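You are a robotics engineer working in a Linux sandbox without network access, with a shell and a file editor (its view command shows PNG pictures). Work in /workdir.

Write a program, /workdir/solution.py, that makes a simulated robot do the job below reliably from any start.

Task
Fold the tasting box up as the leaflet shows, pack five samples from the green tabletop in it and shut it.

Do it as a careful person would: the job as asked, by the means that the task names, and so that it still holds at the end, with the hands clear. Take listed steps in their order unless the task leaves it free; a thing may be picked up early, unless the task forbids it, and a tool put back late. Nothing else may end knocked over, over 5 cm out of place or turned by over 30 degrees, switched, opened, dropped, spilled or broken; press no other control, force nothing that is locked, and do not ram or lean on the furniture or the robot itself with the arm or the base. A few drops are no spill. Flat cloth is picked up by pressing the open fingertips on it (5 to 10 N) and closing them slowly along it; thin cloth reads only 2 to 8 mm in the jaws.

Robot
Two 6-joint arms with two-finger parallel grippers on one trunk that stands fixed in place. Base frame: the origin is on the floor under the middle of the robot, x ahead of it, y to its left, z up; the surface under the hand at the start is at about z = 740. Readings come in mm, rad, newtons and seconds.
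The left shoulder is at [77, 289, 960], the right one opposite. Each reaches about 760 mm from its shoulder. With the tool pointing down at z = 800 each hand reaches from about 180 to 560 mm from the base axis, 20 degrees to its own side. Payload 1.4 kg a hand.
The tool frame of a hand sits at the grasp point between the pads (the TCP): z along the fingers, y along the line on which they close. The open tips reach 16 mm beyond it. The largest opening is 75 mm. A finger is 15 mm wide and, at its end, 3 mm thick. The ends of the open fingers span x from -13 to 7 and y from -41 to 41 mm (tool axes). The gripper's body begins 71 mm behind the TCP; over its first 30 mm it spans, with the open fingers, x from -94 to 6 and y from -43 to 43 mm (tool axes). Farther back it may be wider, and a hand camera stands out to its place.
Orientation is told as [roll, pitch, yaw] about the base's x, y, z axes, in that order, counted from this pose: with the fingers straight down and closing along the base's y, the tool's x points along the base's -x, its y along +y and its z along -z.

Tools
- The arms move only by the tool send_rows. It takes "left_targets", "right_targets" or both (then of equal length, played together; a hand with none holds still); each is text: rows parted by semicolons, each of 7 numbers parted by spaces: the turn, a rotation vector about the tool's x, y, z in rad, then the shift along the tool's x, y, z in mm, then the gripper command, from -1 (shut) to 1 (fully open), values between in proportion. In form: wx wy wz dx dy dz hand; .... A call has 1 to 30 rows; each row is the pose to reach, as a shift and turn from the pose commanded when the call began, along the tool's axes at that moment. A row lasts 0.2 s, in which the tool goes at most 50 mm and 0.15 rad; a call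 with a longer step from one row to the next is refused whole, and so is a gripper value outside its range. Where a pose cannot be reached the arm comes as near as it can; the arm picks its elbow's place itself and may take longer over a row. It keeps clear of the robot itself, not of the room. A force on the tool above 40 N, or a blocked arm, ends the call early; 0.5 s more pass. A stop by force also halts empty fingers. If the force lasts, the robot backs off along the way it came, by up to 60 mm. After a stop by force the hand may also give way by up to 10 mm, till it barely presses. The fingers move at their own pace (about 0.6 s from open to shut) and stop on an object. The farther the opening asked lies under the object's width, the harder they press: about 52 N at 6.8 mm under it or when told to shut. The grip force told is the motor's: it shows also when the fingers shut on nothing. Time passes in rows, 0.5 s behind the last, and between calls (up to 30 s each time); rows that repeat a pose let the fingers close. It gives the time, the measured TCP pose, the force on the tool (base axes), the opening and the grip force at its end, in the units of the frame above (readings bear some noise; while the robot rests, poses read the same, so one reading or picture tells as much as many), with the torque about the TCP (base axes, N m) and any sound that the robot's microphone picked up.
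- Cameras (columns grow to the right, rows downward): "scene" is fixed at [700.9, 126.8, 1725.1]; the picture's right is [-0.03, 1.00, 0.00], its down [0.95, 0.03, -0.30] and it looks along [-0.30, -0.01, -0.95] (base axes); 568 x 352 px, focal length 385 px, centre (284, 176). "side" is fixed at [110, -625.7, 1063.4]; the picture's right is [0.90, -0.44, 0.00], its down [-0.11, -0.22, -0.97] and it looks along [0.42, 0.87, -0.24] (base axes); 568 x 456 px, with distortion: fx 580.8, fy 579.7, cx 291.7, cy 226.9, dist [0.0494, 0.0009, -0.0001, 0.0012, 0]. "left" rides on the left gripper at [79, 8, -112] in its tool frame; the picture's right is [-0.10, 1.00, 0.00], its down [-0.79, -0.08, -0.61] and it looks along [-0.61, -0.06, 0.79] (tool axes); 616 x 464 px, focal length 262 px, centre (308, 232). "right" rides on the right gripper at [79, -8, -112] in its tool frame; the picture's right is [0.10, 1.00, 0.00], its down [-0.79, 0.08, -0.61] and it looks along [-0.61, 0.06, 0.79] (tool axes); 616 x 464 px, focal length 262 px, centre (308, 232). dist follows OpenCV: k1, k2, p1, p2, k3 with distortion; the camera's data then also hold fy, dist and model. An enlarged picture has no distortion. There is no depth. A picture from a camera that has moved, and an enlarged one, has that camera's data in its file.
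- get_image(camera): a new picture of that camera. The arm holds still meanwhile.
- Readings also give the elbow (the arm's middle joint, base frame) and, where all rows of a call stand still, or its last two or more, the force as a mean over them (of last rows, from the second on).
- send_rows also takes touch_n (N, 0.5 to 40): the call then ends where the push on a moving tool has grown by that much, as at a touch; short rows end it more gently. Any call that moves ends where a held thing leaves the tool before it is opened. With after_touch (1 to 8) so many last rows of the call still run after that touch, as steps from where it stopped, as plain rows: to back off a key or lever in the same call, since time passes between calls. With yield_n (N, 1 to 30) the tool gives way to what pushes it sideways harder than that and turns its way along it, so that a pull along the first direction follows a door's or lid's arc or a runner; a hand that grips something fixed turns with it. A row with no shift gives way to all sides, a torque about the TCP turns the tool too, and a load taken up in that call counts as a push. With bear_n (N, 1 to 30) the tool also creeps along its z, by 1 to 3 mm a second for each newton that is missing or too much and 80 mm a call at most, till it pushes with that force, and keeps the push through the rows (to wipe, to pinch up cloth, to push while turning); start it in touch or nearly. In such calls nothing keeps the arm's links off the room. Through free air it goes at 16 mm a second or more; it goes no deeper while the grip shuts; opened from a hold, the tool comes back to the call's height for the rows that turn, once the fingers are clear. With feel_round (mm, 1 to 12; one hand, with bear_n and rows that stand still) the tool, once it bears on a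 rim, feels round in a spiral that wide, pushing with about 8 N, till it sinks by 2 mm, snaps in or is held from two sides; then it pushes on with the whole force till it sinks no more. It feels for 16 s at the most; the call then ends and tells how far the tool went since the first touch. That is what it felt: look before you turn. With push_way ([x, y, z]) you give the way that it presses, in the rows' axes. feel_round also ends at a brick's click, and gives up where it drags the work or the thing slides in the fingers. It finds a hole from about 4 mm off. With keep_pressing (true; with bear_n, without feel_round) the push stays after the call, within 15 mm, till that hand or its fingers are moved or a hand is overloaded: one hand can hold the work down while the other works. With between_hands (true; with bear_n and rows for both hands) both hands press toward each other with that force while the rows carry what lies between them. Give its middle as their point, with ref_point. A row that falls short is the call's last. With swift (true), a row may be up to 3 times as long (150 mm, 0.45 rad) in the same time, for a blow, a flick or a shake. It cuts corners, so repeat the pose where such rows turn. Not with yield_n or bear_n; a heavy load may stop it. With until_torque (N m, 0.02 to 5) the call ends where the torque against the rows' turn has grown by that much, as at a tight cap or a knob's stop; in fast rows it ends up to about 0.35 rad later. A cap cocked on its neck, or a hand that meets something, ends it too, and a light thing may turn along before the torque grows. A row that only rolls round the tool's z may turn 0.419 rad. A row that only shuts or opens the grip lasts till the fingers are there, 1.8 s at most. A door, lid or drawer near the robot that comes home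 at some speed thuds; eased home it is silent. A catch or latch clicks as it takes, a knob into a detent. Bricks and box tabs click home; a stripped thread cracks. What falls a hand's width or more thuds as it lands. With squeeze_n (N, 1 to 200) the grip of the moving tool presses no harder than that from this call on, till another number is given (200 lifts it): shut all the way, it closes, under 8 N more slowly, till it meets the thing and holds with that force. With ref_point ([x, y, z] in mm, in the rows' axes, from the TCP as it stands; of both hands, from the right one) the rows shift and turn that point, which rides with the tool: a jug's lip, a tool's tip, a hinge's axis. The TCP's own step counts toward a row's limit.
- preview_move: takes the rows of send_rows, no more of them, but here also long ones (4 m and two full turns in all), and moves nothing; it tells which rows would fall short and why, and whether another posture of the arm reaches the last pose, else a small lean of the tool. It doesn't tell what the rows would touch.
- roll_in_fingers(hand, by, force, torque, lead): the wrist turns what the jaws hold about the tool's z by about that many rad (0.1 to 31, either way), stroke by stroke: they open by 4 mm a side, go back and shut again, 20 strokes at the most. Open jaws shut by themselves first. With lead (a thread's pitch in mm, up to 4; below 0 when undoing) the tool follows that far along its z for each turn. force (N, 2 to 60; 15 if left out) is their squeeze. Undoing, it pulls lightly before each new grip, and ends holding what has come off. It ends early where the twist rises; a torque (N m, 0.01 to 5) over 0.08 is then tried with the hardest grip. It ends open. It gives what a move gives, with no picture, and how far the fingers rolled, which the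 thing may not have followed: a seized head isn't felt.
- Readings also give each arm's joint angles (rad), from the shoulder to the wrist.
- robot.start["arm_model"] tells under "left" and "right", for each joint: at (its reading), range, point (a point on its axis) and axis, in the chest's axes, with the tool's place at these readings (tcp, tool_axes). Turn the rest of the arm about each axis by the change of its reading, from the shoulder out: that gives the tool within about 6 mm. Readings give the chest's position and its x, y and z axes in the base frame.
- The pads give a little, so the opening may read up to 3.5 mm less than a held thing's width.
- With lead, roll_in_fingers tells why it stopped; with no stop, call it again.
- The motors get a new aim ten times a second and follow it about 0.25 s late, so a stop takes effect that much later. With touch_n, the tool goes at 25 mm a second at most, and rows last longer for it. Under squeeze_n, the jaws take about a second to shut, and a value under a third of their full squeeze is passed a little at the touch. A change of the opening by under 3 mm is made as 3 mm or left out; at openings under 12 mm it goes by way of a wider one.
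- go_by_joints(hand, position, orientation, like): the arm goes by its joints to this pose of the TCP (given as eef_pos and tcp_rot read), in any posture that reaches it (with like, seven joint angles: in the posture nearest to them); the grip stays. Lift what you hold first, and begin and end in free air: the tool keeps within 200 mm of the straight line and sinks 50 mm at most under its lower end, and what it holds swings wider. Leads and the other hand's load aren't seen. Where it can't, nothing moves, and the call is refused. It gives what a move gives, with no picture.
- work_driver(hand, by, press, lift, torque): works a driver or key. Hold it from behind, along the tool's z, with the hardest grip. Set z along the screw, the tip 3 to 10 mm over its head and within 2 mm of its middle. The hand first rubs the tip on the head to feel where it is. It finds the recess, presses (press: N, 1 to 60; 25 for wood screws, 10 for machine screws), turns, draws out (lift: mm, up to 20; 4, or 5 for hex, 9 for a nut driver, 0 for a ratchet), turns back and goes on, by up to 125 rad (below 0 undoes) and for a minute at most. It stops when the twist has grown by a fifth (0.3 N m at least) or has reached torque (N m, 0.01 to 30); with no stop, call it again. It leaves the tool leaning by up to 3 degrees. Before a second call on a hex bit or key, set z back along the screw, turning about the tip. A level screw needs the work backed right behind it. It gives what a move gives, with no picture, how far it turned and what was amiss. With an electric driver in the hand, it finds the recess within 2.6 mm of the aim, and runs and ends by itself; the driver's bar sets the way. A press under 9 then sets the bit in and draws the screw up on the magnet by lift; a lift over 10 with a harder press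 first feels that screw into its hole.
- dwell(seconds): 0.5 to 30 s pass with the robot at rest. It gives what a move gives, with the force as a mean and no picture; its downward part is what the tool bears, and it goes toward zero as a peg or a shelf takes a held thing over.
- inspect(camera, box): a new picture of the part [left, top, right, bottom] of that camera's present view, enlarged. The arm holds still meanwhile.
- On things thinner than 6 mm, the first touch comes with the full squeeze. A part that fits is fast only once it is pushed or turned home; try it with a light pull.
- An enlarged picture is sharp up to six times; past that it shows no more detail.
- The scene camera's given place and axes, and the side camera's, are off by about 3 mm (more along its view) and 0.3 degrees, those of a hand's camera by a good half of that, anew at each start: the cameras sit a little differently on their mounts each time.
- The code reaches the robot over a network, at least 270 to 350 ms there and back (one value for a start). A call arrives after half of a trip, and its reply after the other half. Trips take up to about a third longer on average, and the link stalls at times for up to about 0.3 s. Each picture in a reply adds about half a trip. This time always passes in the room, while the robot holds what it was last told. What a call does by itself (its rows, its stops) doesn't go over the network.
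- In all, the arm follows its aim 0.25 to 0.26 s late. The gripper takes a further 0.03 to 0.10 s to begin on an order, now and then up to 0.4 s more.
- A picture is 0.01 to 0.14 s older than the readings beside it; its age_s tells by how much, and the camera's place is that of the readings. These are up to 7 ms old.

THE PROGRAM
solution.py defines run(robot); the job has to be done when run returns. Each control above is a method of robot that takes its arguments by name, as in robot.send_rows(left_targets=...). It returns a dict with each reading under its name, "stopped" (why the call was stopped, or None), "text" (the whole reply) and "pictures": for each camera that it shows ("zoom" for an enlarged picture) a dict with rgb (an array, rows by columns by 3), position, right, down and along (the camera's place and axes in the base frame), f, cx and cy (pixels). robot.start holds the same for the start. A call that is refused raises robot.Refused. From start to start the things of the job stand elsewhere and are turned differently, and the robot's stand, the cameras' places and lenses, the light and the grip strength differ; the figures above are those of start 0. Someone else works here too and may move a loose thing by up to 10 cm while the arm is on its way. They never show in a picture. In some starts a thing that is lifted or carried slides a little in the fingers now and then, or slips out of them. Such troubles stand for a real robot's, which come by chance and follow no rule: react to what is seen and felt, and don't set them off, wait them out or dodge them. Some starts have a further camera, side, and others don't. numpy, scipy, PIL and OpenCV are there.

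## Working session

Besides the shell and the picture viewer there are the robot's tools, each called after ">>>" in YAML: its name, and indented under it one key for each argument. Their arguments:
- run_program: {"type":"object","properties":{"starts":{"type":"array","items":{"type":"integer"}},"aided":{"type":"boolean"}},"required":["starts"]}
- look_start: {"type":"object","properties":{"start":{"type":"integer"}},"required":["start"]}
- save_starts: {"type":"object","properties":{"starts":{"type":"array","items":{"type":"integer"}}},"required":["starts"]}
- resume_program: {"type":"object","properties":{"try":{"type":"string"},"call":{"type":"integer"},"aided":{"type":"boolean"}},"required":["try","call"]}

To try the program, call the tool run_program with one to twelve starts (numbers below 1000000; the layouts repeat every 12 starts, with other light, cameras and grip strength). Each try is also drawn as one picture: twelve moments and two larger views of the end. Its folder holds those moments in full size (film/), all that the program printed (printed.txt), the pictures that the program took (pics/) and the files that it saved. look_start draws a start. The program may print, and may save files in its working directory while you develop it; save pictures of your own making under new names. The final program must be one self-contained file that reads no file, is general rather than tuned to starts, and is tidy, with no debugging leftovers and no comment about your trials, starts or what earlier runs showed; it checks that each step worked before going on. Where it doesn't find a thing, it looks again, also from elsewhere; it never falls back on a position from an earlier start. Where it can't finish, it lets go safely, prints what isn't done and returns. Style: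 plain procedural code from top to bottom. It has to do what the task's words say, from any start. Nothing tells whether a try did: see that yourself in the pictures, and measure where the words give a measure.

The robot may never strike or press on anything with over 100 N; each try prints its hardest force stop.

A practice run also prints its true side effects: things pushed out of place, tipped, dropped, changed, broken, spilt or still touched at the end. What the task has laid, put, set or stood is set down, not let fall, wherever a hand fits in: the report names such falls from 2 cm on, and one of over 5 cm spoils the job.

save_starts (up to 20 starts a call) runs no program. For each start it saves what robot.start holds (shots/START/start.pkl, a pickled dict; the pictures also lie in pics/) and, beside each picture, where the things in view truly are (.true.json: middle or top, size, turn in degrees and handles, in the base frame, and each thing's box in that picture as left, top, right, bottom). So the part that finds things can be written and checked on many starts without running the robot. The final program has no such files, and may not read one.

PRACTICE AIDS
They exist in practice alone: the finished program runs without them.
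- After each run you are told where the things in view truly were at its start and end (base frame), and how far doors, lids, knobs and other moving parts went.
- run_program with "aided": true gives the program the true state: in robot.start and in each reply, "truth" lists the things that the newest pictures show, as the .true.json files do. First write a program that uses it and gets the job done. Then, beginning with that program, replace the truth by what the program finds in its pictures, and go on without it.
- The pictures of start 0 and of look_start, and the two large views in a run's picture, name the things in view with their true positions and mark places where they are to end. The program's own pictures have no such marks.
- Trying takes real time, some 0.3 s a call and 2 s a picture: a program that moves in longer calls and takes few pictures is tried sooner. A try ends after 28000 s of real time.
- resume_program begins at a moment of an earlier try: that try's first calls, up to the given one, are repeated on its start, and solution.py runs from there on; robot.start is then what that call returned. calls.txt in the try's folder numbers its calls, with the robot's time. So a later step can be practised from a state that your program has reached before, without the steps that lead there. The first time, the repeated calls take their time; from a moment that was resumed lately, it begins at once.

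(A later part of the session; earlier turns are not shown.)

```bash
cd /workdir; cat dev/final/d_motion.py
```

```text
# ---------------------------------------------------------------- moving
# Rows are queued for each arm and then played together. Each command lies beyond the pose that is wanted
# by what the joints' friction and the wanted push will take up in the soft joints.

STIFFNESS = np.array([80, 80, 80, 10, 10, 10.0])
FRICTION = np.array([5, 7.3, 7.2, 9, 9.3, 10.8]) / 1000
FRICTION_PER_LOAD, SAG_PER_LOAD = 0.11, np.array([0, 0, 0.05, 0.02, 0, 0])
CORNERS = np.vstack(hand_parts(75))


class Halted(Stuck):
    """A move that ended early or cannot be made."""


def begin(robot):
    S.robot, S.reply, S.arm, S.heard, S.grip, S.picked = robot, robot.start, {}, '', None, None
    for hand in SIGN:
        command = read_pose(robot.start, hand)
        S.arm[hand] = SimpleNamespace(command=command, lost=False, errors=USUAL_ERRORS, width=75.0,
                                      mount=inv(command) @ camera_pose(robot.start['pictures'][hand]))
        forget_rows(hand)


def forget_rows(hand):
    arm = S.arm[hand]
    arm.aim, arm.joints, arm.rows = here(hand), joints_now(hand)[0], []
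    arm.push, arm.slip, arm.trim = np.zeros(6), np.zeros(6), np.zeros(3)


def joints_now(hand):
    """The joint readings, and the way each motor pulls (-1 to 1)."""
    q = solve_joints(hand, read_pose(S.reply, hand))[0]
    return q, np.tanh((solve_joints(hand, S.arm[hand].command)[0] - q) / 0.005)


def here(hand):
    return true_tool(hand, *joints_now(hand))


def opening(hand):
    return S.reply[hand + '_gripper_width']


def holds_card(hand):
    return 0.8 < opening(hand) < 12


def room_behind(T):
    """How far a hand in this pose stays ahead of the robot's trunk."""
    x, _, z = apply(T, CORNERS).T
    return (x - np.interp(z, (820, 875, 910), (174, 166, 129))).min()


def reachable(hand, T, margin=0.03):
    q, spare = joints_for(hand, T)
    return spare > margin and room_behind(chain(hand, q)[0]) > 100 * margin


def wrench(T, force, point):
    """A force at a point (both in the base frame) as force and torque at the TCP of pose T."""
    return np.r_[force, np.cross(point - T[:3, 3], force)]


def glide(hand, T=None, mm=30, rad=0.13, push=None, width=None, rows=1, at=TIP):
    """Queues a straight move of the tool's point `at`, in steps of mm and rad, building up a force there or a wrench."""
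    arm = S.arm[hand]
    T = arm.aim if T is None else T
    push = np.zeros(6) if push is None else wrench(T, push, apply(T, at)) if len(push) == 3 else push
    arm.width = arm.width if width is None else width
    count = max(rows, steps(arm.aim, T, mm, rad))
    for part in np.arange(1, count + 1) / count:
        q, margin = joints_for(hand, shift(arm.trim) @ blend(arm.aim, T, part, at))
        if margin < -0.02:
            raise Halted(f'the {hand} hand cannot reach there')
        arm.slip, arm.joints = np.clip(arm.slip + (q - arm.joints) / 0.004, -1, 1), q
        torques, weight = jacobian(hand, q).T @ (arm.push + (push - arm.push) * part) / 1000, weight_torques(hand, q)
        friction = FRICTION + FRICTION_PER_LOAD * np.abs(weight - torques) / STIFFNESS - arm.errors[12:18] / 1000
        command = chain(hand, q + friction * arm.slip + (torques - SAG_PER_LOAD * weight) / STIFFNESS)[0]
        last, command = last_row(hand), shift(max(0, -room_behind(command)), 0, 0) @ command
        pieces = steps(last, command, 48, 0.145)
        arm.rows += [(blend(last, command, (k + 1) / pieces), arm.width) for k in range(pieces)]
    arm.aim, arm.push = T, push


def last_row(hand):
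    arm = S.arm[hand]
    return arm.rows[-1][0] if arm.rows else arm.command


def wait(hand, count, width=None):
    arm = S.arm[hand]
    arm.width = arm.width if width is None else width
    arm.rows += [(last_row(hand), arm.width)] * count


def together():
    """Makes the rows that are queued next begin at the same time for both hands."""
    count = max(len(arm.rows) for arm in S.arm.values())
    for hand, arm in S.arm.items():
        wait(hand, count - len(arm.rows))


def play(squeeze=None):
    """Sends all queued rows."""
    while any(arm.rows for arm in S.arm.values()):
        arms = {hand: arm for hand, arm in S.arm.items() if arm.rows}
        count, call = min(30, max(len(arm.rows) for arm in arms.values())), {}
        for hand, arm in arms.items():
            rows, arm.rows = (arm.rows + arm.rows[-1:] * count)[:count], arm.rows[count:]
            moves = [(inv(arm.command) @ T, np.clip(width / 37.5 - 1, -1, 1)) for T, width in rows]
            call[hand + '_targets'] = ';'.join(' '.join(f'{x:.5f}' for x in (*turn_vector(T), *T[:3, 3], grip))
                                               for T, grip in moves)
            arm.command = rows[-1][0]
        S.reply = S.robot.send_rows(**call, **({'squeeze_n': squeeze} if squeeze else {}))
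        S.heard += str(S.reply.get('heard', ''))
        if S.reply['stopped'] or any('out of reach' in key for key in S.reply):
            for hand in S.arm if S.reply['stopped'] else arms:
                S.arm[hand].command, S.arm[hand].lost = read_pose(S.reply, hand), True
                forget_rows(hand)
            raise Halted(S.reply['stopped'] or 'a pose was out of reach')


def dwell(seconds):
    play()
    S.reply = S.robot.dwell(seconds=seconds)


def settle(hand, mm=2.5):
    """In free air: trims the commands till the readings show the fingertips at their aim."""
    arm = S.arm[hand]
    for _ in range(4):
        wait(hand, 2)
        play()
        miss = apply(arm.aim, TIP) - apply(here(hand), TIP)
        if np.linalg.norm(miss) < mm or joints_for(hand, shift(arm.trim + miss) @ arm.aim)[1] < 0.01:
            return
        arm.trim = arm.trim + 0.7 * miss
        glide(hand)


def tip_height(T):
    return apply(T, TIP)[2] - TABLE


def rise(hand, height, mm=25):
    """Queues a move straight up, or as far up as the arm gets, till the fingertips are that high."""
    start = S.arm[hand].aim
    for up in np.arange(height - tip_height(start), 0, -10):
        if joints_for(hand, shift(0, 0, up) @ start)[1] > 0.03:
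            return glide(hand, shift(0, 0, up) @ start, mm)


def regain(hand):
    """In free air, when the commanded pose is no longer known: commands the present aim anew."""
    arm = S.arm[hand]
    play()
    command = chain(hand, joints_for(hand, arm.aim)[0])[0]
    try:
        S.reply = S.robot.go_by_joints(hand=hand, position=command[:3, 3].tolist(),
                                       orientation=Rotation.from_matrix(command[:3, :3] @ DOWN).as_euler('xyz').tolist())
    except S.robot.Refused:
        return
    arm.command, arm.slip, arm.lost = command, np.zeros(6), False


def come_to_rest():
    """Ends the queued moves. A free hand that rests farther from its command than friction explains has lost it."""
    for hand, arm in S.arm.items():
        wait(hand, 2 * bool(arm.rows))
    play()
    for hand, arm in S.arm.items():
        off = np.abs(solve_joints(hand, arm.command)[0] - joints_now(hand)[0]).max()
        if off > 0.065 and tip_height(arm.aim) > 55 and not arm.push.any() and not holds_card(hand):
            regain(hand)


def swing(hand, T, width=None):
    """Queues a move by the joints, along which the fingertips sink no lower than on a straight line."""
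    start = S.arm[hand].aim
    a, (b, margin) = joints_for(hand, start)[0], joints_for(hand, T)
    if margin < -0.02:
        raise Halted(f'the {hand} hand cannot reach there')
    count = max(steps(start, T, 42, 0.135), int(np.abs(b - a).max() / 0.135) + 1)
    for part in np.arange(1, count + 1) / count:
        P = true_tool(hand, a + (b - a) * part)
        up = max(0, tip_height(start) * (1 - part) + tip_height(T) * part - tip_height(P))
        clear = shift(max(0, min(30, room_behind(start), room_behind(T)) - room_behind(P)), 0, up) @ P
        glide(hand, clear if joints_for(hand, clear)[1] > 0 else P, 50, 0.15, width=width)
    S.arm[hand].aim = T


def travel(hand, T, height=90, width=None):
    """Queues a move to T through free air, with the fingertips at least that high on the way."""
    rise(hand, height)
    S.arm[hand].trim = np.zeros(3)
    if S.arm[hand].lost:
        regain(hand)
    over = next((P for P in (shift(0, 0, up) @ T for up in np.arange(height - tip_height(T), 0, -10))
                 if joints_for(hand, P)[1] > 0.02), T)
    swing(hand, over, width)
    if over is not T:
        glide(hand, T)


def leaning(yaw, lean):
    """A tool that points down, turned by yaw, with its top leaning by (x, y) degrees."""
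    return Rotation.from_rotvec([-lean[1], lean[0], 0], degrees=True).as_matrix() @ rot(Z, np.radians(yaw)) @ DOWN


def tool(point, yaw=0, lean=(0, 0), at=TIP, frame=None):
    """The pose with the tool's point `at` on a point of the box's frame."""
    return (frame_of(S.box) if frame is None else frame) @ pose(leaning(yaw, lean), point) @ shift(-np.asarray(at))


def lean_to_reach(hand, pose_for, least=0):
    """The least lean toward the robot, in degrees, at which the hand reaches pose_for(lean) with some to spare."""
    return next((lean for lean in range(least, 46, 2) if reachable(hand, pose_for(lean), 0.06)), least)


def hovering(hand, T, by):
    """The pose T shifted by this vector, and leaning toward the arm's base as far as is needed to reach it."""
    tip = apply(T, TIP)
    axis = np.cross(tip - arm_base(hand), Z)

    def leant(lean):
        return shift(by) @ turn_about(tip, axis / np.linalg.norm(axis), lean) @ T

    return leant(lean_to_reach(hand, leant))


def way(*vector):
    """A vector along the box's axes, in the base frame."""
    return frame_of(S.box)[:3, :3] @ vector


def park(hand, height=190, out=0):
    s = SIGN[hand]
    travel(hand, tool((280, (480 + out) * s, 195), 40 * s, frame=shift(0, 0, TABLE)), height, 75)
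```

```bash
cd /workdir; cat dev/final/e_look.py; cat dev/final/b_box.py; cat dev/final/i_run.py
```

```text
# ---------------------------------------------------------------- looking

def limb(a, b, radius):
    ball = np.vstack([np.eye(3), -np.eye(3), block(*[(-0.58, 0.58)] * 3)]) * radius
    return np.vstack([a + ball, b + ball])


def robot_parts(hand, own_camera=False):
    """The convex parts of this hand and arm where they are now."""
    parts = [apply(here(hand), part) for part in hand_parts(opening(hand))]
    if own_camera:
        return parts[:-1]
    joints = chain(hand, joints_now(hand)[0])[1]
    return parts + [limb(a, b, 48) for a, b in zip(joints[1:4], joints[2:5])]


def take(camera, around=None):
    """A view from that camera without the robot in it, enlarged around these points if any are given."""
    come_to_rest()
    if around is None:
        S.reply = {**S.reply, **S.robot.get_image(camera=camera)}
        picture = S.reply['pictures'][camera]
    else:
        size, pixels = np.array(S.lens[camera].size), project(S.lens[camera], around)
        half = size / 2 * np.clip((np.ptp(pixels, axis=0) / size).max(), 1 / 5, 1)
        middle = np.clip((pixels.min(0) + pixels.max(0)) / 2, half, size - half)
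        part = [int(x) for x in (*(middle - half), *(middle + half))]
        S.reply = {**S.reply, **S.robot.inspect(camera=camera, box=part)}
        picture = S.reply['pictures']['zoom']
    view = make_view(picture, S.lens[camera].cast)
    view.camera = hand_camera(camera, *joints_now(camera)) if camera in SIGN else S.lens[camera].camera
    blank_out(view, [part for hand in SIGN for part in robot_parts(hand, hand == camera)], 7)
    return view


def note_lenses(pictures):
    S.lens = {}
    for camera in ('scene', L, R):
        picture = pictures[camera]
        S.lens[camera] = SimpleNamespace(cast=colour_cast(picture['rgb']), camera=camera_pose(picture), f=picture['f'],
                                         centre=np.array([picture['cx'], picture['cy']]), size=picture['rgb'].shape[1::-1])


def hand_camera(hand, q, drag=0, errors=None):
    e = S.arm[hand].errors if errors is None else errors
    return true_tool(hand, q, drag, e) @ S.arm[hand].mount @ from_vector(np.r_[e[24:27] / 1000, e[27:30]])


def surroundings(shape, thing, margin):
    points = placed(shape, thing, shape.rim[::4])
    return np.vstack([points + offset for offset in margin * np.array([X, Y, -X, -Y])])


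def borne_out(views, shape, thing, least, against=0.22):
    good, bad = agreement(views, shape, thing)
    return good >= least and bad < against * good


def find_blank():
    """The flat blank's place, as the scene camera shows it. Its size there puts the camera's height right."""
    for out in (0, 70, -40):
        for hand in SIGN:
            park(hand, out=out)
        S.overview = take('scene')
        for degrees in (45, 180):
            box = search([S.overview], BOX, dict(dict.fromkeys(CREASES, 0.0), x=430, y=90, yaw=0, tip=0), 260, degrees)
            box = refine([S.overview], BOX, box, dict(x=20, y=20, z=15, yaw=6), (8, 5, 3, 3))[0]
            if borne_out([S.overview], BOX, box, 120):
                view = take('scene', surroundings(BOX, box, 25))
                box = refine([view], BOX, box, dict(x=8, y=8, z=15, yaw=2), (8, 4, 3))[0]
                S.overview.camera = S.lens['scene'].camera = shift(0, 0, -box.pop('z')) @ view.camera
                return box
    raise Stuck('the blank was not found')


def fit_box(views, box, unsure):
    """The box as it fits these views best, near this guess; the creases in `unsure` may have any angle."""
    free = [name for name in CREASES + ['tip'] if (box[name] > 1 or name in S.doubt) and name not in S.locked]
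    spread = dict(dict.fromkeys(free, 4), x=12, y=12, yaw=5)
    box = refine(views, BOX, box, spread, (16, 10, 6))[0]
    for name in unsure:
        angles = scan(views, box, name)
        box.update(angles)
        spread.update(dict.fromkeys(angles, 8))
    return refine(views, BOX, box, spread, (8, 5, 3))[0]


def look(*hands, unsure=()):
    """Finds the box anew, by the scene camera and these hands' cameras. Tells how far it has moved."""
    views = [take(hand) for hand in hands]
    for attempt in range(3):
        if attempt == 2:
            let_go()
            for hand in SIGN:
                park(hand)
            views = []
        views.append(take('scene', surroundings(BOX, S.box, 130 if attempt else 30)))
        for mm, degrees in ((0, 0), (130, 40), (260, 90))[:attempt + 1]:
            box = fit_box(views, search(views, BOX, S.box, mm, degrees) if mm else S.box, unsure)
            if borne_out(views, BOX, box, 60) or borne_out(views[-1:], BOX, box, 120, 0.06):
                moved, S.box = distance(box, S.box), box
                return moved
    raise Stuck('the box was lost from sight')


# ---------------------------------------------------------------- the table and what lies on it

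MAP = np.stack(np.meshgrid(np.arange(150, 850, 2.0), np.arange(-520, 560, 2.0), indexing='ij'), -1)


def from_above(view, image, z):
    """An image of the view as a map of the plane at this height over the table."""
    pixels = project(view, np.dstack([MAP, np.full(MAP.shape[:2], TABLE + z)])).astype(np.float32)
    return cv2.remap(image.astype(np.float32), pixels[..., 0], pixels[..., 1], cv2.INTER_LINEAR)


def large_parts(mask, width, area):
    labels = ndimage.label(ndimage.binary_opening(mask, np.ones((3, 3)), width // 4))[0]
    return (np.bincount(labels.ravel())[labels] * 4 > area) & (labels > 0)


def survey(view):
    """Notes the tabletop's outline, and the large things on it that are to be kept clear of."""
    green = large_parts(from_above(view, view.green, 0) > 0.5, 8, 6000)
    corners = cv2.boxPoints(cv2.minAreaRect(MAP[green].astype(np.float32)))
    cut = [a + (b - a) * 85 / np.linalg.norm(b - a) for k in (1, -1) for a, b in zip(corners, np.roll(corners, k, 0))]
    S.table = cv2.convexHull(np.vstack([MAP[green], cut]).astype(np.float32))
    cells = np.argwhere(green)[:, ::-1]
    hull = cv2.convexHull(np.vstack([cells, cells + (0, 75)]).astype(np.int32))
    inside = cv2.fillConvexPoly(np.zeros(green.shape, np.uint8), hull, 1) > 0
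    other = view.clear * (1 - view.green) * (ndimage.binary_dilation(silhouette(view, BOX, S.box, 1), iterations=3) == 0)
    S.covered = large_parts(inside & (from_above(view, other, 0) > 0.5), 44, 9000)
    S.fixtures = MAP[S.covered & ~ndimage.binary_erosion(S.covered)]
    ground = from_above(view, view.green + silhouette(view, BOX, S.box, 1), 6) > 0.5
    S.open_table = ndimage.binary_erosion(ndimage.binary_closing(ground, np.ones((3, 3)), 10), iterations=2) & inside


def within_table(point):
    """How far inside the tabletop's outline this point lies."""
    return cv2.pointPolygonTest(S.table, (float(point[0]), float(point[1])), True)


def over_table(u, v, box=None):
    return within_table(apply(frame_of(box or S.box), (u, v, 0)))


def spot_samples(view):
    """The samples that this view shows on the green tabletop."""
    ground = from_above(view, view.green, 14)
    other = from_above(view, view.clear, 14) - ground
    a, b = np.meshgrid(*[np.arange(-60, 61, 2.0)] * 2, indexing='ij')
    yaws, scores = np.arange(-90, 90, 10), []
    for yaw in np.radians(yaws):
        u, v = np.abs(a * np.cos(yaw) + b * np.sin(yaw)), np.abs(b * np.cos(yaw) - a * np.sin(yaw))
        core, ring = (u < 10) & (v < 30), (u < 26) & (v < 58) & ((u > 19) | (v > 50))
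        inside, around = (cv2.filter2D(image, -1, part / part.sum(), borderType=cv2.BORDER_CONSTANT)
                          for image, part in ((other, core), (ground, ring)))
        scores.append((inside + around) * (inside > 0.55) * (around > 0.76))
    best, found = np.max(scores, 0) * ~ndimage.binary_dilation(S.covered, iterations=5), []
    while best.max() > 0:
        i, j = np.unravel_index(best.argmax(), best.shape)
        bodies = [dict(x=MAP[i, j, 0], y=MAP[i, j, 1], yaw=yaws[np.argmax(scores, 0)[i, j]] + turn) for turn in (0, 180)]
        fits = [refine([view], SAMPLE, {**body, **dict(zip('xy', apply(frame_of(body), (0, -toward_cap, 0))))},
                       dict(x=10, y=10, yaw=10), (6, 4, 3))[0] for body in bodies for toward_cap in (2, 10)]
        sample = max(fits, key=lambda fit: np.subtract(*agreement([view], SAMPLE, fit)))
        local = apply(inv(frame_of(sample)), np.dstack([MAP, 0 * best]))
        best[(np.abs(local[..., 0]) < 22) & (np.abs(local[..., 1]) < 60)] = best[i, j] = 0
        if within_table(MAP[i, j]) > 0 and borne_out([view], SAMPLE, sample, 10):
            found.append(sample)
    return found


def without_box(view):
    """The view with the box taken for tabletop."""
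    box = ndimage.distance_transform_edt(silhouette(view, BOX, S.box, 1) == 0) < 6
    green = view.green + box * view.card
    return SimpleNamespace(**{**vars(view), 'green': green, 'clear': np.where(box, green, view.clear)})


def find_samples(count):
    """Looks for that many samples on the tabletop: by the scene camera and, if one is missing, by the right hand's too."""
    S.samples, views = [], []
    for spot in (None, (330, -200), (430, -120), (400, -330), (360, -40)):
        if spot:
            travel(R, tool((*spot, 230), 0, (-30, 0), frame=shift(0, 0, TABLE)), 230)
        for view in [take('scene', block((200, 760), (-380, 80), [TABLE]))] + ([take(R)] if spot else []):
            views.append(without_box(view))
            for sample in spot_samples(views[-1]):
                if all(distance(sample, other) > 23 for other in S.samples):
                    S.samples.append(sample)
        if len(S.samples) >= count:
            break
    if spot:
        park(R)
    return views


def room_around(box, height=60):
    """The least distance from the box's parts under this height to the samples and the other things on the table."""
    points = placed(BOX, box, BOX.rim[::5])
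    things = np.vstack([S.fixtures] + [placed(SAMPLE, sample, SAMPLE.rim)[:, :2] for sample in S.samples] + [(0, 0)])
    return cKDTree(things).query(points[points[:, 2] < TABLE + height, :2])[0].min()


# ---------------------------------------------------------------- calibration

def sighting_poses(hand, count):
    """Poses of unlike postures from which this hand's camera sees much of the flat blank's outline."""
    random, lens = np.random.default_rng(0), S.lens[hand]
    outline = placed(BOX, S.box, outline_points(S.overview, BOX, S.box)[0])
    poses, joints = [], []
    while len(poses) < 12 * count:
        x, y, z, yaw, lean_x, lean_y = random.uniform((220, -100, 75, -130, -45, -45), (560, 380, 200, 130, 45, 45))
        T = tool((x, y, z), yaw, (lean_x, lean_y), frame=shift(0, 0, TABLE))
        hull = apply(T, CORNERS)
        if hull[:, 0].max() > S.box['x'] + 150 or hull[:, 2].min() < TABLE + 55 or room_behind(T) < 35:
            continue
        q, margin = solve_joints(hand, T)
        pixels = project(SimpleNamespace(camera=T @ S.arm[hand].mount, f=lens.f, centre=lens.centre), outline)
        seen = ((pixels > 20) & (pixels < np.array(lens.size) * (0.97, 0.52))).all(1)
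        if margin > 0.12 and seen.mean() > 0.35 and np.hypot(x - 280, y + 480 * SIGN[hand]) > 330:
            poses.append(T)
            joints.append(q)
    apart = np.linalg.norm((np.array(joints)[:, None] - joints) * (2, 1.5, 1.5, 1, 1.5, 0.7), axis=2)
    chosen = [int(np.argmin(apart.sum(1)))]
    while len(chosen) < count:
        chosen.append(int(apart[chosen].min(0).argmax()))
    for k in range(1, count):
        chosen[k:] = sorted(chosen[k:], key=lambda i: apart[chosen[k - 1], i])
    return [poses[i] for i in chosen]


def fit_errors(hand, sightings):
    """The arm's errors that best explain where its camera was found to be; also each sighting's misfit."""
    def misfits(scaled):
        errors, rows = USUAL_ERRORS + scaled * ERROR_SPREAD, []
        for q, drag, camera, weight in sightings:
            T = inv(frame_of(S.box)) @ hand_camera(hand, q, drag, errors) @ inv(camera) @ frame_of(S.box)
            rows.append(weight @ np.r_[T[:3, 3], np.degrees(turn_vector(T))])
        return np.array(rows)

    fit = least_squares(lambda x: np.r_[np.arcsinh(misfits(x).ravel() / 2) * 2, x],
                        (S.arm[hand].errors - USUAL_ERRORS) / ERROR_SPREAD, max_nfev=6)
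    return USUAL_ERRORS + fit.x * ERROR_SPREAD, np.linalg.norm(misfits(fit.x), axis=1)


def calibrate(hand):
    """Learns the arm's errors from looks at the flat blank. Tells whether they fit together."""
    arm, sightings, misfit = S.arm[hand], [], None
    for T in sighting_poses(hand, 14):
        try:
            travel(hand, T, 75)
            wait(hand, 1)
            view = take(hand)
        except Halted:
            continue
        q, drag = joints_now(hand)
        box = search([view], BOX, S.box, 40, 9) if len(sightings) < 4 else S.box
        box, spread = refine([view], BOX, box, dict(x=25, y=25, z=20, tilt=4, roll=4, yaw=5), (24, 16, 10, 6, 4, 3))
        if borne_out([view], BOX, box, 60):
            axes = np.eye(6)
            axes[:3, :3] = frame_of(S.box)[:3, :3].T
            spread = axes @ spread @ axes.T + np.diag([0.4, 0.4, 0.4, 0.1, 0.1, 0.1]) ** 2
            sightings.append((q, drag, frame_of(S.box) @ inv(frame_of(box)) @ view.camera,
                              np.linalg.cholesky(np.linalg.inv(spread)).T))
            arm.errors, misfit = fit_errors(hand, sightings)
            arm.aim = true_tool(hand, arm.joints)
    park(hand, 120)
    return len(sightings) >= 8 and np.median(misfit) < 4
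# ---------------------------------------------------------------- the box and the samples

CARD = 3.0
NEAR, FAR = -1, 1
END = {NEAR: 'near', FAR: 'far'}
SIDE_U, SIDE_HEIGHT, EAR_V, WALL_V, LID_V, FLAP_V = 96.5, 51.0, 73.3, 76.5, 127.7, 270.2


def mirrored(points):
    return points + [(-u, v) for u, v in points[::-1]]


def make_panels():
    """name: (parent, a point of the crease, the crease's axis, outline), in the flat blank."""
    panels = {
        'floor': (None, None, None, mirrored([(96.5, -76.5), (96.5, 76.5)])),
        'front': ('floor', -WALL_V * Y, -X, mirrored([(96.5, -76.5), (97.6, -82), (97.6, -127.5)])),
        'top': ('front', -127.5 * Y, -X, mirrored([(93.6, -127.5), (93.6, -134.3)])),
        'inner': ('top', -134.3 * Y, -X, mirrored([(93.5, -134.3), (90.7, -182.5), (70.5, -182.5), (68.8, -185.4),
                                                   (37.2, -185.4), (35.5, -182.5)])),
        'back': ('floor', WALL_V * Y, X, mirrored([(96.3, 76.5), (96.3, 127.7)])),
        'lid': ('back', LID_V * Y, X, mirrored([(92.2, 127.7), (92.2, 270.2)])),
        'flap': ('lid', FLAP_V * Y, X, mirrored([(86.8, 270.2), (75.3, 312.4)])),
    }
    side = np.array([(96.5, -73.3), (147.3, -73.3), (147.3, 73.3), (96.5, 73.3)])
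    ear = np.array([(99.5, 73.3), (145.3, 73.3), (145.3, 112.5), (135.2, 131.8), (99.5, 131.8)])
    wing = np.array([(92.2, 134), (100.5, 135.5), (109, 141), (117.5, 151), (126, 164), (134.6, 180.7),
                     (134.6, 246.7), (92.2, 263)])
    for s, end in END.items():
        panels[end + ' side'] = ('floor', s * SIDE_U * X, -s * Y, side * (s, 1))
        panels[end + ' front ear'] = (end + ' side', -EAR_V * Y, -X, ear * (s, -1))
        panels[end + ' back ear'] = (end + ' side', EAR_V * Y, X, ear * (s, 1))
        panels[end + ' wing'] = ('lid', s * 92.2 * X, -s * Y, wing * (s, 1))
    return panels


PANELS = make_panels()
CREASES = list(PANELS)[1:]
PLACE = ('x', 'y', 'yaw')
FRONT_SHAPES = [dict(zip(('front', 'top', 'inner'), angles)) for angles in (
    (0, 0, 0), (14, 0, 0), (27, 0, 0), (40, 0, 0), (41, 28, 0), (41, 54, 0), (52, 50, 61), (90, 74, 105))]


def frame_of(thing):
    """The frame of a box or sample: a dict of x, y, yaw, and perhaps z, tilt, roll and a tip about the front edge."""
    turn = rot(Z, np.radians(thing['yaw'])) @ rot(X, np.radians(thing.get('tilt', 0)))
    turn = turn @ rot(Y, np.radians(thing.get('roll', 0)))
    return pose(turn, (thing['x'], thing['y'], TABLE + thing.get('z', 0))) @ turn_about(-78 * Y, X, thing.get('tip', 0))


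def distance(a, b):
    return np.hypot(a['x'] - b['x'], a['y'] - b['y'])


def panel_frames(box):
    """Each panel's frame; the box's dict also holds the creases' angles under the panels' names."""
    frames = {'floor': frame_of(box) @ shift(0, 0, CARD / 2)}
    for name, (parent, point, axis, _) in PANELS.items():
        if parent:
            frames[name] = frames[parent] @ turn_about(point, axis, box.get(name, 0))
    return frames


def make_shape(plates, frames, is_thing, is_ground):
    """A thing made of plates (part, outline, lowest z, highest z), with points on their edges and inside them."""
    layers, rim, inside = [], [], []
    names = list(dict.fromkeys(plate[0] for plate in plates))
    for name, outline, low, high in plates:
        part, outline = names.index(name), np.array(outline, float)
        following = np.roll(outline, -1, 0)
        edges = [(np.r_[a, z], np.r_[b, z]) for z in (low, high) for a, b in zip(outline, following)]
        layers += [(part, np.c_[outline, [z] * len(outline)]) for z in np.linspace(low, high, 2 + int(high - low) // 2)]
        for a, b in edges:
            length = np.linalg.norm(b - a)
            count = int(length / 5)
            rim += [np.r_[part, a + (b - a) * (k + 0.5) / count, (b - a) / length] for k in range(count)]
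        pitch = max(6.0, np.ptp(outline, axis=0).min() / 5)
        grid = [np.arange(a + pitch / 2, b, pitch) for a, b in zip(outline.min(0), outline.max(0))]
        inside += [(part, u, v, (low + high) / 2) for u in grid[0] for v in grid[1]
                   if cv2.pointPolygonTest(outline.astype(np.float32), (u, v), False) > 0]
    return SimpleNamespace(names=names, frames=frames, layers=layers, rim=np.array(rim), inside=np.array(inside),
                           is_thing=is_thing, is_ground=is_ground)


BOX = make_shape([(name, panel[3], -CARD / 2, CARD / 2) for name, panel in PANELS.items()], panel_frames,
                 lambda view: view.card, lambda view: view.green + view.wood)
# A sample, and what shows of it against card: its sides mirror the card, and its cap has the card's hue.
SAMPLE, FACE = (make_shape([('body', mirrored([(11.5, -19), (11.5, 41)]), low, 21), ('body', mirrored([(6, end), (6, -19)]), 6, 16)],
                           lambda sample: {'body': frame_of(sample)}, lambda view: view.clear - view.green,
                           lambda view: view.green) for low, end in ((1, -42), (18, -27)))


def placed(shape, thing, rows):
    """Points of the shape, given as rows of (part, u, v, z), in the base frame."""
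    frames = shape.frames(thing)
    T = np.array([frames[name] for name in shape.names])[rows[:, 0].astype(int)]
    return np.einsum('nij,nj->ni', T[:, :3, :3], rows[:, 1:4]) + T[:, :3, 3]
# ---------------------------------------------------------------- the job

def get_ready():
    """Finds the blank, the table and the samples, and learns how each arm's readings are off."""
    S.box, S.set, S.doubt, S.locked, S.packed = find_blank(), {}, (), {}, []
    survey(S.overview)
    for hand in SIGN:
        for _ in range(3):
            fits, before = calibrate(hand), S.box
            S.box = find_blank()
            if fits and is_near(before, 3, 1):
                break
        else:
            raise Stuck(f'the {hand} arm could not be calibrated')
    find_samples(5)


STEPS = [('finding the things', get_ready), ('raising the sides', raise_sides),
         ('turning the ears in', turn_ears_in), ('folding the front wall', fold_front),
         ('raising the back wall', raise_back_wall), ('folding the wings and the flap', fold_wings_and_flap),
         ('packing the samples', pack_samples), ('shutting the lid', shut_lid)]


def do(step):
    """Each step begins from whatever state it finds, so one that was halted is simply taken up again."""
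    for _ in range(2):
        try:
            return step()
        except Halted as why:
            print(f'{why}; taking the step up again')
            let_go()
    step()


def run(robot):
    begin(robot)
    note_lenses(robot.start['pictures'])
    for done, (_, step) in enumerate(STEPS):
        try:
            do(step)
        except (Stuck, robot.Refused) as why:
            let_go()
            print(f'Stopped ({why}). Not done: ' + ', '.join(name for name, _ in STEPS[done:]))
            return
    print(f'The box is folded and shut, but {S.lost} of the samples could not be found.' if S.lost
          else 'The box is folded, packed and shut.')
```

```bash
cd /workdir; cat vb.sh; cat dev/z_dev.py; ls -d runs/* 2>/dev/null | tail -15; ls
```

```text
#!/bin/bash
# vb.sh RUN from to : compact verbose log between call numbers
awk -v a=$2 -v b=$3 '{ if (match($0,/#[0-9]+/)) n=substr($0,RSTART+1,RLENGTH-1)+0; if (n>=a && n<=b) print }' /workdir/runs/$1/verb.txt | sed -E 's/^ *[0-9]+ +//; s/\| TRUE \[\(\[([0-9-]+)\.0, ([0-9-]+)\.0, [0-9]+\.0\], ([0-9-]+)\.0, ([0-9.-]+)\)\]/|\1,\2,\3/; s/ +/ /g; s/\[ /[/g; s/\.0 / /g; s/the force on the tool passed its limit.*/FORCE/' | cut -c1-${W:-170}
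# ================================================================ DEV ONLY
import pickle, copy, time, glob, os, traceback
np.set_printoptions(precision=1, suppress=True, linewidth=200)
LOG, SNAP, VERB = [], [], []
def say(*a):
    VERB.append('%4.0f ' % S.reply['t'] + ' '.join(map(str, a)))
def fmt(b):
    return ' '.join('%s=%.0f' % (''.join(w[0] for w in k.split()) if ' ' in k else k, v) for k, v in b.items() if abs(v) > 0.5 or k in PLACE)
def state():
    return copy.deepcopy({k: v for k, v in vars(S).items() if k not in ('robot', 'reply', 'overview')})
class Spy:
    def __init__(s, robot): s.r, s.n, s.start, s.Refused = robot, 0, robot.start, robot.Refused
    def __getattr__(s, name):
        def call(**k):
            r = getattr(s.r, name)(**k); s.n += 1
            LOG.append(dict(n=s.n, call=name, r={a: b for a, b in r.items() if a not in ('pictures', 'text')},
                            arm={h: (a.command.copy(), a.aim.copy(), a.slip.copy(), a.push.copy()) for h, a in S.arm.items()}))
            if r.get('pictures'): S.__dict__['_pic'] = list(r['pictures'].values())[0]
            extra = {a: r[a] for a in r if a not in s.start and 'mean' not in a and 'allow' not in a and 'so far' not in a and a not in ('truth', 'taken') and 'times;' not in a}
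            if extra or r.get('stopped'): say('#%d' % s.n, name, 'STOP %s' % r['stopped'] if r.get('stopped') else '', extra)
            return r
        return call
def wrap(name, after=None, before=None):
    if name not in globals(): return
    f = globals()[name]
    def g(*a, **k):
        if before: before(*a, **k)
        r = f(*a, **k)
        if after: after(r, *a, **k)
        return r
    globals()[name] = g
def _took(v, camera, *a, **k):
    p = S.__dict__.pop('_pic')
    if not DRY: LOG[-1]['view'] = dict(cam=camera, png=cv2.imencode('.png', p['rgb'])[1], pic={a: b for a, b in p.items() if a != 'rgb'}, camera=v.camera, cast=S.lens[camera].cast,
                           clear=np.packbits(v.clear > 0), box=dict(getattr(S, 'box', {})))
    v.n = S.robot.n
wrap('take', _took)
def _fitted(r, hand, sightings):
    LOG[-1]['sightings'] = (hand, list(sightings), r)
wrap('fit_errors', _fitted)
def _calibrated(r, hand):
    e = [x for x in LOG if 'sightings' in x][-1]['sightings']
    say('cal', hand, r, len(e[1]), e[2][1]); say('   ', e[2][0])
wrap('calibrate', _calibrated)
def _looked(r, *hands, **k):
    LOG[-1]['box'] = dict(S.box)
    say('#%d' % S.robot.n, 'look', *[h[0] for h in hands], 'moved %.0f:' % r, fmt(S.box), truth())
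wrap('look', _looked)
def truth():
    t = S.reply.get('truth') or []
    s = ' '.join('%s=%.0f' % (''.join(w[0] for w in x['name'][12:].replace('left', 'near').replace('right', 'far').split()), x['now']) for x in t if abs(x.get('now', 0)) > 1)
    if 'pack' in STEP: s = str([(*[int(c) for c in x['centre']], int(x['yaw'])) for x in t if x['name'] == 'sample'])
    return '| TRUE %s %s' % ([(x['centre'], x['yaw'], x.get('tilt')) for x in t if x['name'] == 'tasting box'], s) if t else ''
def where(h):
    B = frame_of(S.box); a = apply(inv(B) @ here(h), TIP)
    return '%s%s e%s F%s w%.1f N%.0f' % (h[0], a.round().astype(int), (a - apply(inv(B) @ S.arm[h].aim, TIP)).round().astype(int), np.round(S.reply[h + '_wrist_force']).astype(int), opening(h), S.reply[h + '_grasp_force'])
def _play(*a, **k):
    global _hands
    _hands = [h for h in SIGN if S.arm[h].rows]
def _played(r, *a, **k):
    import sys
    f = sys._getframe(2)
    while f.f_code.co_name in ('g', 'dwell', 'take', 'look'): f = f.f_back
    if _hands and hasattr(S, 'set') and f.f_code.co_name not in ('calibrate', 'find_blank'): say('  #%d' % S.robot.n, f.f_code.co_name, *[where(h) for h in _hands], truth())
wrap('play', _played, _play)
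wrap('look_at_sample', lambda r, a: say('#%d' % S.robot.n, 'sample', fmt(a), truth()))
wrap('find_samples', lambda r, *a: say('samples', [[round(a[k]) for k in PLACE] for a in S.samples]))
wrap('find_blank', lambda r: say('blank', fmt(r)))
wrap('best_place', lambda r, *a: say('place', fmt(r), 'room %.0f' % room_around(r)))
wrap('survey', lambda r, v: say('table edge', S.table[:, 0, 0].min(), 'left', S.table[:, 0, 1].max()))
wrap('box_has_moved', lambda r: r and say('BOX HAS MOVED'))
wrap('spot_stray', lambda r, v: say('#%d' % S.robot.n, 'in tray', bool(r), [r and fmt(r)], truth()))
wrap('note_stray', lambda r, a: say('stray', 'to pick' if a in S.samples else 'ACCEPTED'))
wrap('drag_way', lambda r, a: say('drag way', r))
wrap('sweep', lambda r, *v: say('swept', v))
_glide = glide
def glide(hand, T=None, *a, **k):
    try: return _glide(hand, T, *a, **k)
    except Halted:
        import sys
        f = sys._getframe(1); A = S.arm[hand].aim if T is None else T
        say('UNREACHABLE', hand, f.f_code.co_name, f.f_lineno, f.f_back.f_code.co_name, f.f_back.f_lineno, apply(A, TIP).round(), joints_for(hand, A)); raise
def dump():
    pickle.dump(dict(log=LOG, snap=SNAP), open('log.pkl', 'wb')); open('verb.txt', 'w').write('\n'.join(VERB) + '\n')
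DRY = False
def checkpoint(tag):
    play(); SNAP.append(dict(tag=tag, n=S.robot.n, t=S.reply['t'], state=state())); say('==== #%d' % S.robot.n, tag)
def restore(robot):
    """in a resumed try: the state saved by an earlier try at this very moment"""
    key = (round(robot.start['t'], 1), robot.start['left_eef_pos'], robot.start['right_eef_pos'])
    for f in sorted(glob.glob('/workdir/runs/*/snaps.pkl'), reverse=True):
        for c in pickle.load(open(f, 'rb')):
            if abs(c['t'] - key[0]) < 4 and np.abs(np.subtract(c['at'], key[1:])).max() < 1.5:
                vars(S).update({'locked': {}, 'picked': None, **c['state']}); S.robot, S.reply = Spy(robot), robot.start; S.robot.n = c['n']
                print('restored', f.split('/')[-2], c['tag']); return c['tag']
    raise Exception('no checkpoint at %s' % (key,))
FIRST, LAST, STEP = None, None, ''
def run(robot):
    global STEP
    t0 = time.time(); steps_ = [f.__name__ for _, f in STEPS]; times = []
    try:
        if robot.start['t'] > 1: k = steps_.index(restore(robot))
        else: begin(Spy(robot)); note_lenses(robot.start['pictures']); k = 0
        for STEP in steps_[k:]:
            if STEP != steps_[0]: checkpoint(STEP); SNAP[-1]['at'] = (S.reply['left_eef_pos'], S.reply['right_eef_pos']); times.append('%s#%d' % (''.join(w[0] for w in STEP.split('_')), S.robot.n))
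            if STEP == LAST: break
            if STEP == 'raise_back_wall' and not S.locked: S.locked = {'front': 90, 'top': 83, 'inner': 97, **{name: 90 for s in END for name in (side(s), ear(s, -1))}}; S.box.update(S.locked)
            do(globals().get('dry_' + STEP) if DRY and 'dry_' + STEP in globals() else globals()[STEP])
        else: STEP = 'END'
        play(); print('reached', STEP, *times, 'wall %.0f' % (time.time() - t0))
    except Stuck as why:
        print('STUCK in', STEP, why, *times); say('STUCK', why); let_go()
    except Exception:
        print('CRASH in', STEP, *times, traceback.format_exc()[-700:])
    finally:
        if not DRY: dump(); pickle.dump([c for c in SNAP if 'at' in c], open('snaps.pkl', 'wb'))
def dry_get_ready():
    S.box, S.set, S.doubt, S.locked, S.packed = find_blank(), {}, (), {}, []; survey(S.overview); find_samples(5)
runs/068_start211
runs/069_start207
runs/070_start212
runs/070_start213
runs/070_start214
runs/070_start215
runs/070_start216
runs/070_start217
runs/070_start218
runs/070_start219
runs/070_start220
runs/070_start221
runs/070_start222
runs/070_start223
runs/closing_ok.py
__pycache__
b.sh
d12.sh
dev
f.sh
lv.sh
mm.sh
pics
rk.py
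runs
shots
solution.py
st.py
start0
vb.sh
```

```bash
cd /workdir; W=190 ./vb.sh 070_start223 234 420 | head -120
```

```text
#234 look l moved 1: ns=88 nfe=80 nbe=80 fs=82 ffe=79 fbe=86 x=401 y=164 yaw=1 
==== #234 fold_front
#235 come_to_rest l[-102 44 70] e[1 2 0] F[6 -2 -1] w49.9 N0 
#237 look l moved 0: front=-1 ns=82 nfe=81 nbe=80 fs=84 ffe=82 fbe=85 x=401 y=164 yaw=1 
#238 pinch l[-101 43 20] e[-5 1 5] F[-6 0 9] w2 N60 
#241 come_to_rest l[-88 44 20] e[9 2 5] F[0 2 22] w2.2 N60 r[36 -200 100] e[1 -1 -1] F[8 2 -3] w74.8 N0 
#243 look r moved 11: front=40 top=1 inner=2 ns=82 nfe=81 nbe=80 fs=79 ffe=82 fbe=83 x=412 y=167 yaw=4 
#244 come_to_rest l[-102 47 20] e[3 2 5] F[0 5 20] w2 N60 r[35 -198 63] e[-1 -1 1] F[1 0 2] w16.5 N0 
#246 look r moved 10: front=40 inner=1 ns=82 nfe=81 nbe=80 fs=79 ffe=83 fbe=83 x=403 y=62 yaw=1 
#248 roll_front r[33 -76 35] e[-2 -6 -5] F[-5 -4 8] w60.3 N1 
#249 roll_front r[30 -73 11] e[-5 0 -5] F[8 9 -3] w8.4 N60 
#250 send_rows STOP stopped in row 8 (left hand): FORCE
#251 let_go r[34 -69 111] e[8 5 1] F[0 0 -4] w30.4 N0 
#252 let_go l[-87 55 112] e[8 -5 2] F[-2 -1 -3] w24 N0 
#253 look moved 4: front=54 top=50 inner=61 ns=82 nfe=81 nbe=80 fs=85 ffe=83 fbe=84 x=405 y=58 yaw=1 
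#255 come_to_rest l[-105 45 67] e[-3 3 -3] F[1 1 3] w49.9 N0 
#257 look l moved 0: front=54 top=52 inner=61 ns=84 nfe=82 nbe=80 fs=84 ffe=83 fbe=84 x=405 y=58 yaw=1 
#258 pinch l[-102 42 17] e[-5 0 2] F[-6 1 5] w2 N60 
#259 regain l[-102 43 17] e[-5 1 2] F[-5 0 16] w2 N60 
#261 come_to_rest l[-102 44 17] e[-5 2 2] F[-4 0 15] w2 N60 r[38 -200 61] e[2 -4 0] F[0 0 2] w16.5 N0 
#263 look r moved 7: front=52 top=44 inner=63 ns=84 nfe=82 nbe=80 fs=83 ffe=83 fbe=83 x=398 y=57 yaw=1 
#265 roll_front r[10 -98 10] e[-25 -28 -31] F[-7 -5 2] w60.1 N0 
#266 roll_front r[16 -77 30] e[-19 -4 14] F[4 5 5] w3.3 N17 
#267 lead_tabs_in r[28 -74 34] e[-7 -1 6] F[-5 -4 -2] w2.2 N60 
#268 lead_tabs_in r[24 -76 27] e[-11 -3 9] F[-1 2 28] w2.4 N32 
#269 lead_tabs_in r[24 -76 27] e[-11 -3 9] F[1 3 29] w2.4 N25 
#270 lead_tabs_in r[24 -76 26] e[-11 -3 8] F[-4 0 28] w2.6 N18 
#271 lead_tabs_in r[25 -76 25] e[-10 -3 7] F[-1 0 28] w2.6 N13 
#272 lead_tabs_in r[30 -75 33] e[-5 -2 5] F[-2 0 -2] w2.2 N60 
#273 lead_tabs_in r[26 -77 25] e[-9 -4 7] F[0 2 27] w2.4 N31 
#274 lead_tabs_in r[26 -77 25] e[-9 -4 7] F[0 0 27] w2.4 N25 
#275 lead_tabs_in r[26 -77 25] e[-9 -4 7] F[-1 2 26] w2.6 N18 
#276 lead_tabs_in r[26 -77 25] e[-9 -4 7] F[0 2 26] w2.6 N12 
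#277 come_to_rest r[40 -84 69] e[5 -11 -3] F[0 -2 -4] w29.7 N0 
#279 look r moved 5: front=59 top=41 inner=61 ns=84 nfe=82 nbe=80 fs=78 ffe=83 fbe=82 x=404 y=57 yaw=2 
#280 come_to_rest l[-96 46 17] e[-2 1 2] F[-1 0 15] w2 N60 r[38 -199 59] e[3 -2 -3] F[2 0 3] w17.6 N0 
#284 let_go r[25 -220 106] e[-1 0 -4] F[0 1 -5] w39.6 N0 
#285 let_go l[-87 61 109] e[7 -2 -1] F[-1 0 -3] w24 N0 
#286 come_to_rest l[-107 430 194] e[1 3 -1] F[-5 -5 -2] w74.8 N0 r[-146 -535 195] e[-3 -3 0] F[6 -4 2] w74.8 N0 
#287 look r moved 3: front=43 top=50 inner=61 ns=84 nfe=82 nbe=80 fs=76 ffe=83 fbe=83 x=406 y=58 yaw=1 
#290 roll_front r[11 -100 8] e[-24 -30 -32] F[-8 -7 1] w59.6 N0 
#291 roll_front r[35 -78 14] e[0 -5 -2] F[5 5 -2] w0 N41 
#292 lead_tabs_in r[36 -76 26] e[1 -3 -2] F[1 0 -4] w0 N46 
#293 lead_tabs_in r[19 -88 -2] e[-16 -15 -20] F[-1 -2 18] w0 N46 
#294 lead_tabs_in r[20 -88 -2] e[-15 -15 -20] F[-2 -2 18] w0 N46 
#295 lead_tabs_in r[20 -88 -2] e[-15 -15 -20] F[-1 -1 17] w0 N46 
#296 lead_tabs_in r[20 -88 -2] e[-15 -15 -20] F[-1 -1 18] w0 N46 
#297 lead_tabs_in r[44 -80 29] e[9 -7 1] F[5 2 -2] w0 N46 
#298 lead_tabs_in r[23 -92 -2] e[-12 -19 -20] F[5 3 20] w0 N46 
#299 lead_tabs_in r[23 -92 -2] e[-12 -19 -20] F[4 2 19] w0 N46 
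#300 lead_tabs_in r[23 -92 -2] e[-12 -19 -20] F[5 1 19] w0 N46 
#301 lead_tabs_in r[23 -92 -2] e[-12 -19 -20] F[5 3 19] w0 N46 
#302 come_to_rest r[38 -82 70] e[3 -9 -2] F[0 0 -4] w29.9 N0 
#306 let_go r[28 -75 113] e[3 -2 -3] F[0 -2 -4] w51.9 N0 
#307 come_to_rest l[-114 429 195] e[3 5 0] F[-2 -3 0] w74.8 N0 r[-140 -538 194] e[-3 -2 -1] F[6 -4 2] w75 N0 
#308 look r moved 83: front=45 top=45 inner=59 ns=84 nfe=82 nbe=80 fs=77 ffe=82 fbe=83 x=404 y=141 yaw=5 
#309 come_to_rest l[-103 42 69] e[0 0 -1] F[6 0 -1] w49.7 N0 
#311 look l moved 1: front=46 top=43 inner=58 ns=81 nfe=82 nbe=80 fs=76 ffe=82 fbe=82 x=404 y=141 yaw=5 
#312 pinch l[-102 42 18] e[-6 0 3] F[-7 -1 5] w2 N60 
#313 come_to_rest l[-97 46 17] e[-1 4 2] F[-3 4 20] w2 N60 r[34 -193 61] e[-1 3 0] F[0 -1 3] w15.4 N0 
#315 look r moved 2: front=46 top=47 inner=58 ns=81 nfe=82 nbe=80 fs=77 ffe=82 fbe=81 x=402 y=66 yaw=5 
#317 roll_front r[39 -59 54] e[4 11 14] F[-5 -5 14] w60.3 N1 
#318 roll_front r[38 -60 51] e[2 10 10] F[-2 -2 17] w60.3 N2 
#319 roll_front r[36 -61 47] e[1 9 6] F[-1 -1 21] w60.5 N3 
#320 roll_front r[34 -61 42] e[-1 9 2] F[1 0 23] w60.5 N3 
#321 let_go r[27 -72 105] e[2 0 -5] F[0 0 -4] w75 N0 
#322 let_go l[-91 55 109] e[4 -4 -1] F[-1 0 -4] w24 N0 
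#323 look moved 6: front=52 top=46 inner=61 ns=81 nfe=82 nbe=80 fs=84 ffe=82 fbe=81 x=407 y=68 yaw=5 
#324 come_to_rest l[-108 43 67] e[-5 1 -3] F[0 2 3] w49.9 N0 
#326 look l moved 1: front=52 top=42 inner=59 ns=81 nfe=82 nbe=80 fs=84 ffe=82 fbe=82 x=406 y=68 yaw=5 
#327 pinch l[-102 42 18] e[-6 0 3] F[-8 1 5] w2 N60 
#328 come_to_rest l[-102 43 18] e[-6 1 3] F[-6 -2 20] w2 N60 r[37 -205 60] e[1 -8 -2] F[0 0 3] w15.6 N0 
#330 look r moved 7: front=52 top=43 inner=60 ns=81 nfe=82 nbe=80 fs=84 ffe=82 fbe=81 x=400 y=66 yaw=6 
#332 roll_front r[30 -70 21] e[-5 0 -19] F[-3 -2 4] w60.3 N1 
#333 roll_front r[25 -73 4] e[-10 0 -12] F[8 9 -4] w8.4 N54 
#334 lead_tabs_in r[31 -73 20] e[-4 0 -8] F[-3 -1 0] w8.6 N37 
#335 lead_tabs_in r[29 -73 16] e[-6 0 -2] F[-3 -1 24] w8.6 N36 
#336 lead_tabs_in r[29 -73 16] e[-6 0 -2] F[-3 -1 22] w8.6 N36 
#337 lead_tabs_in r[29 -73 16] e[-6 0 -2] F[-3 -1 22] w8.6 N37 
#338 lead_tabs_in r[29 -73 16] e[-6 0 -2] F[-3 0 22] w8.6 N36 
#339 lead_tabs_in r[36 -74 22] e[1 -1 -6] F[-4 -2 0] w8.6 N36 
#340 lead_tabs_in r[32 -74 16] e[-3 -1 -2] F[0 0 24] w8.6 N36 
#341 lead_tabs_in r[32 -74 16] e[-3 -1 -2] F[0 1 24] w8.6 N36 
#342 lead_tabs_in r[32 -74 16] e[-3 -1 -2] F[0 1 24] w8.6 N36 
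#343 lead_tabs_in r[32 -74 16] e[-3 -1 -2] F[0 1 23] w8.6 N36 
#344 come_to_rest r[37 -76 70] e[2 -3 -2] F[-1 0 -3] w29.5 N0 
#346 look r moved 1: front=55 top=46 inner=61 ns=81 nfe=82 nbe=80 fs=84 ffe=82 fbe=84 x=401 y=64 yaw=5 
#347 come_to_rest l[-94 47 17] e[-4 2 2] F[-3 0 19] w2 N60 r[38 -198 62] e[3 -1 0] F[2 0 2] w17.6 N0 
#349 look r moved 1: front=52 top=42 inner=58 ns=81 nfe=82 nbe=80 fs=84 ffe=82 fbe=82 x=400 y=65 yaw=5 
#351 roll_front r[7 -97 8] e[-28 -27 -32] F[-8 -7 2] w59.6 N0 
#352 roll_front r[15 -78 29] e[-20 -5 13] F[5 5 5] w4.6 N17 
#353 lead_tabs_in r[31 -75 34] e[-4 -2 6] F[0 0 -2] w2.2 N60 
#354 lead_tabs_in r[27 -75 28] e[-8 -2 10] F[-1 0 28] w2.4 N32 
#355 lead_tabs_in r[28 -75 28] e[-7 -2 10] F[1 2 28] w2.4 N25 
#356 lead_tabs_in r[28 -75 27] e[-7 -2 9] F[1 1 28] w2.6 N19 
#357 lead_tabs_in r[29 -75 25] e[-6 -2 7] F[-5 -3 27] w2.9 N12 
#358 lead_tabs_in r[39 -77 34] e[4 -4 6] F[1 1 -2] w2.2 N60 
#359 lead_tabs_in r[35 -77 27] e[0 -4 9] F[0 0 28] w2.4 N32 
#360 lead_tabs_in r[35 -77 26] e[0 -4 8] F[-2 0 27] w2.4 N25 
#361 lead_tabs_in r[35 -77 26] e[0 -4 8] F[-2 -2 27] w2.6 N18 
#362 lead_tabs_in r[35 -78 25] e[0 -5 7] F[-1 -1 27] w2.9 N14 
#363 come_to_rest r[41 -86 69] e[6 -13 -3] F[0 -2 -3] w29.9 N0 
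#365 look r moved 4: front=59 top=40 inner=61 ns=80 nfe=82 nbe=80 fs=77 ffe=82 fbe=82 x=404 y=64 yaw=6 
STUCK folding the front wall
#366 let_go r[23 -72 113] e[2 0 -3] F[0 -1 -4] w51.9 N0 
#367 let_go l[-86 60 112] e[8 -4 2] F[-2 -1 -3] w24 N0 
```

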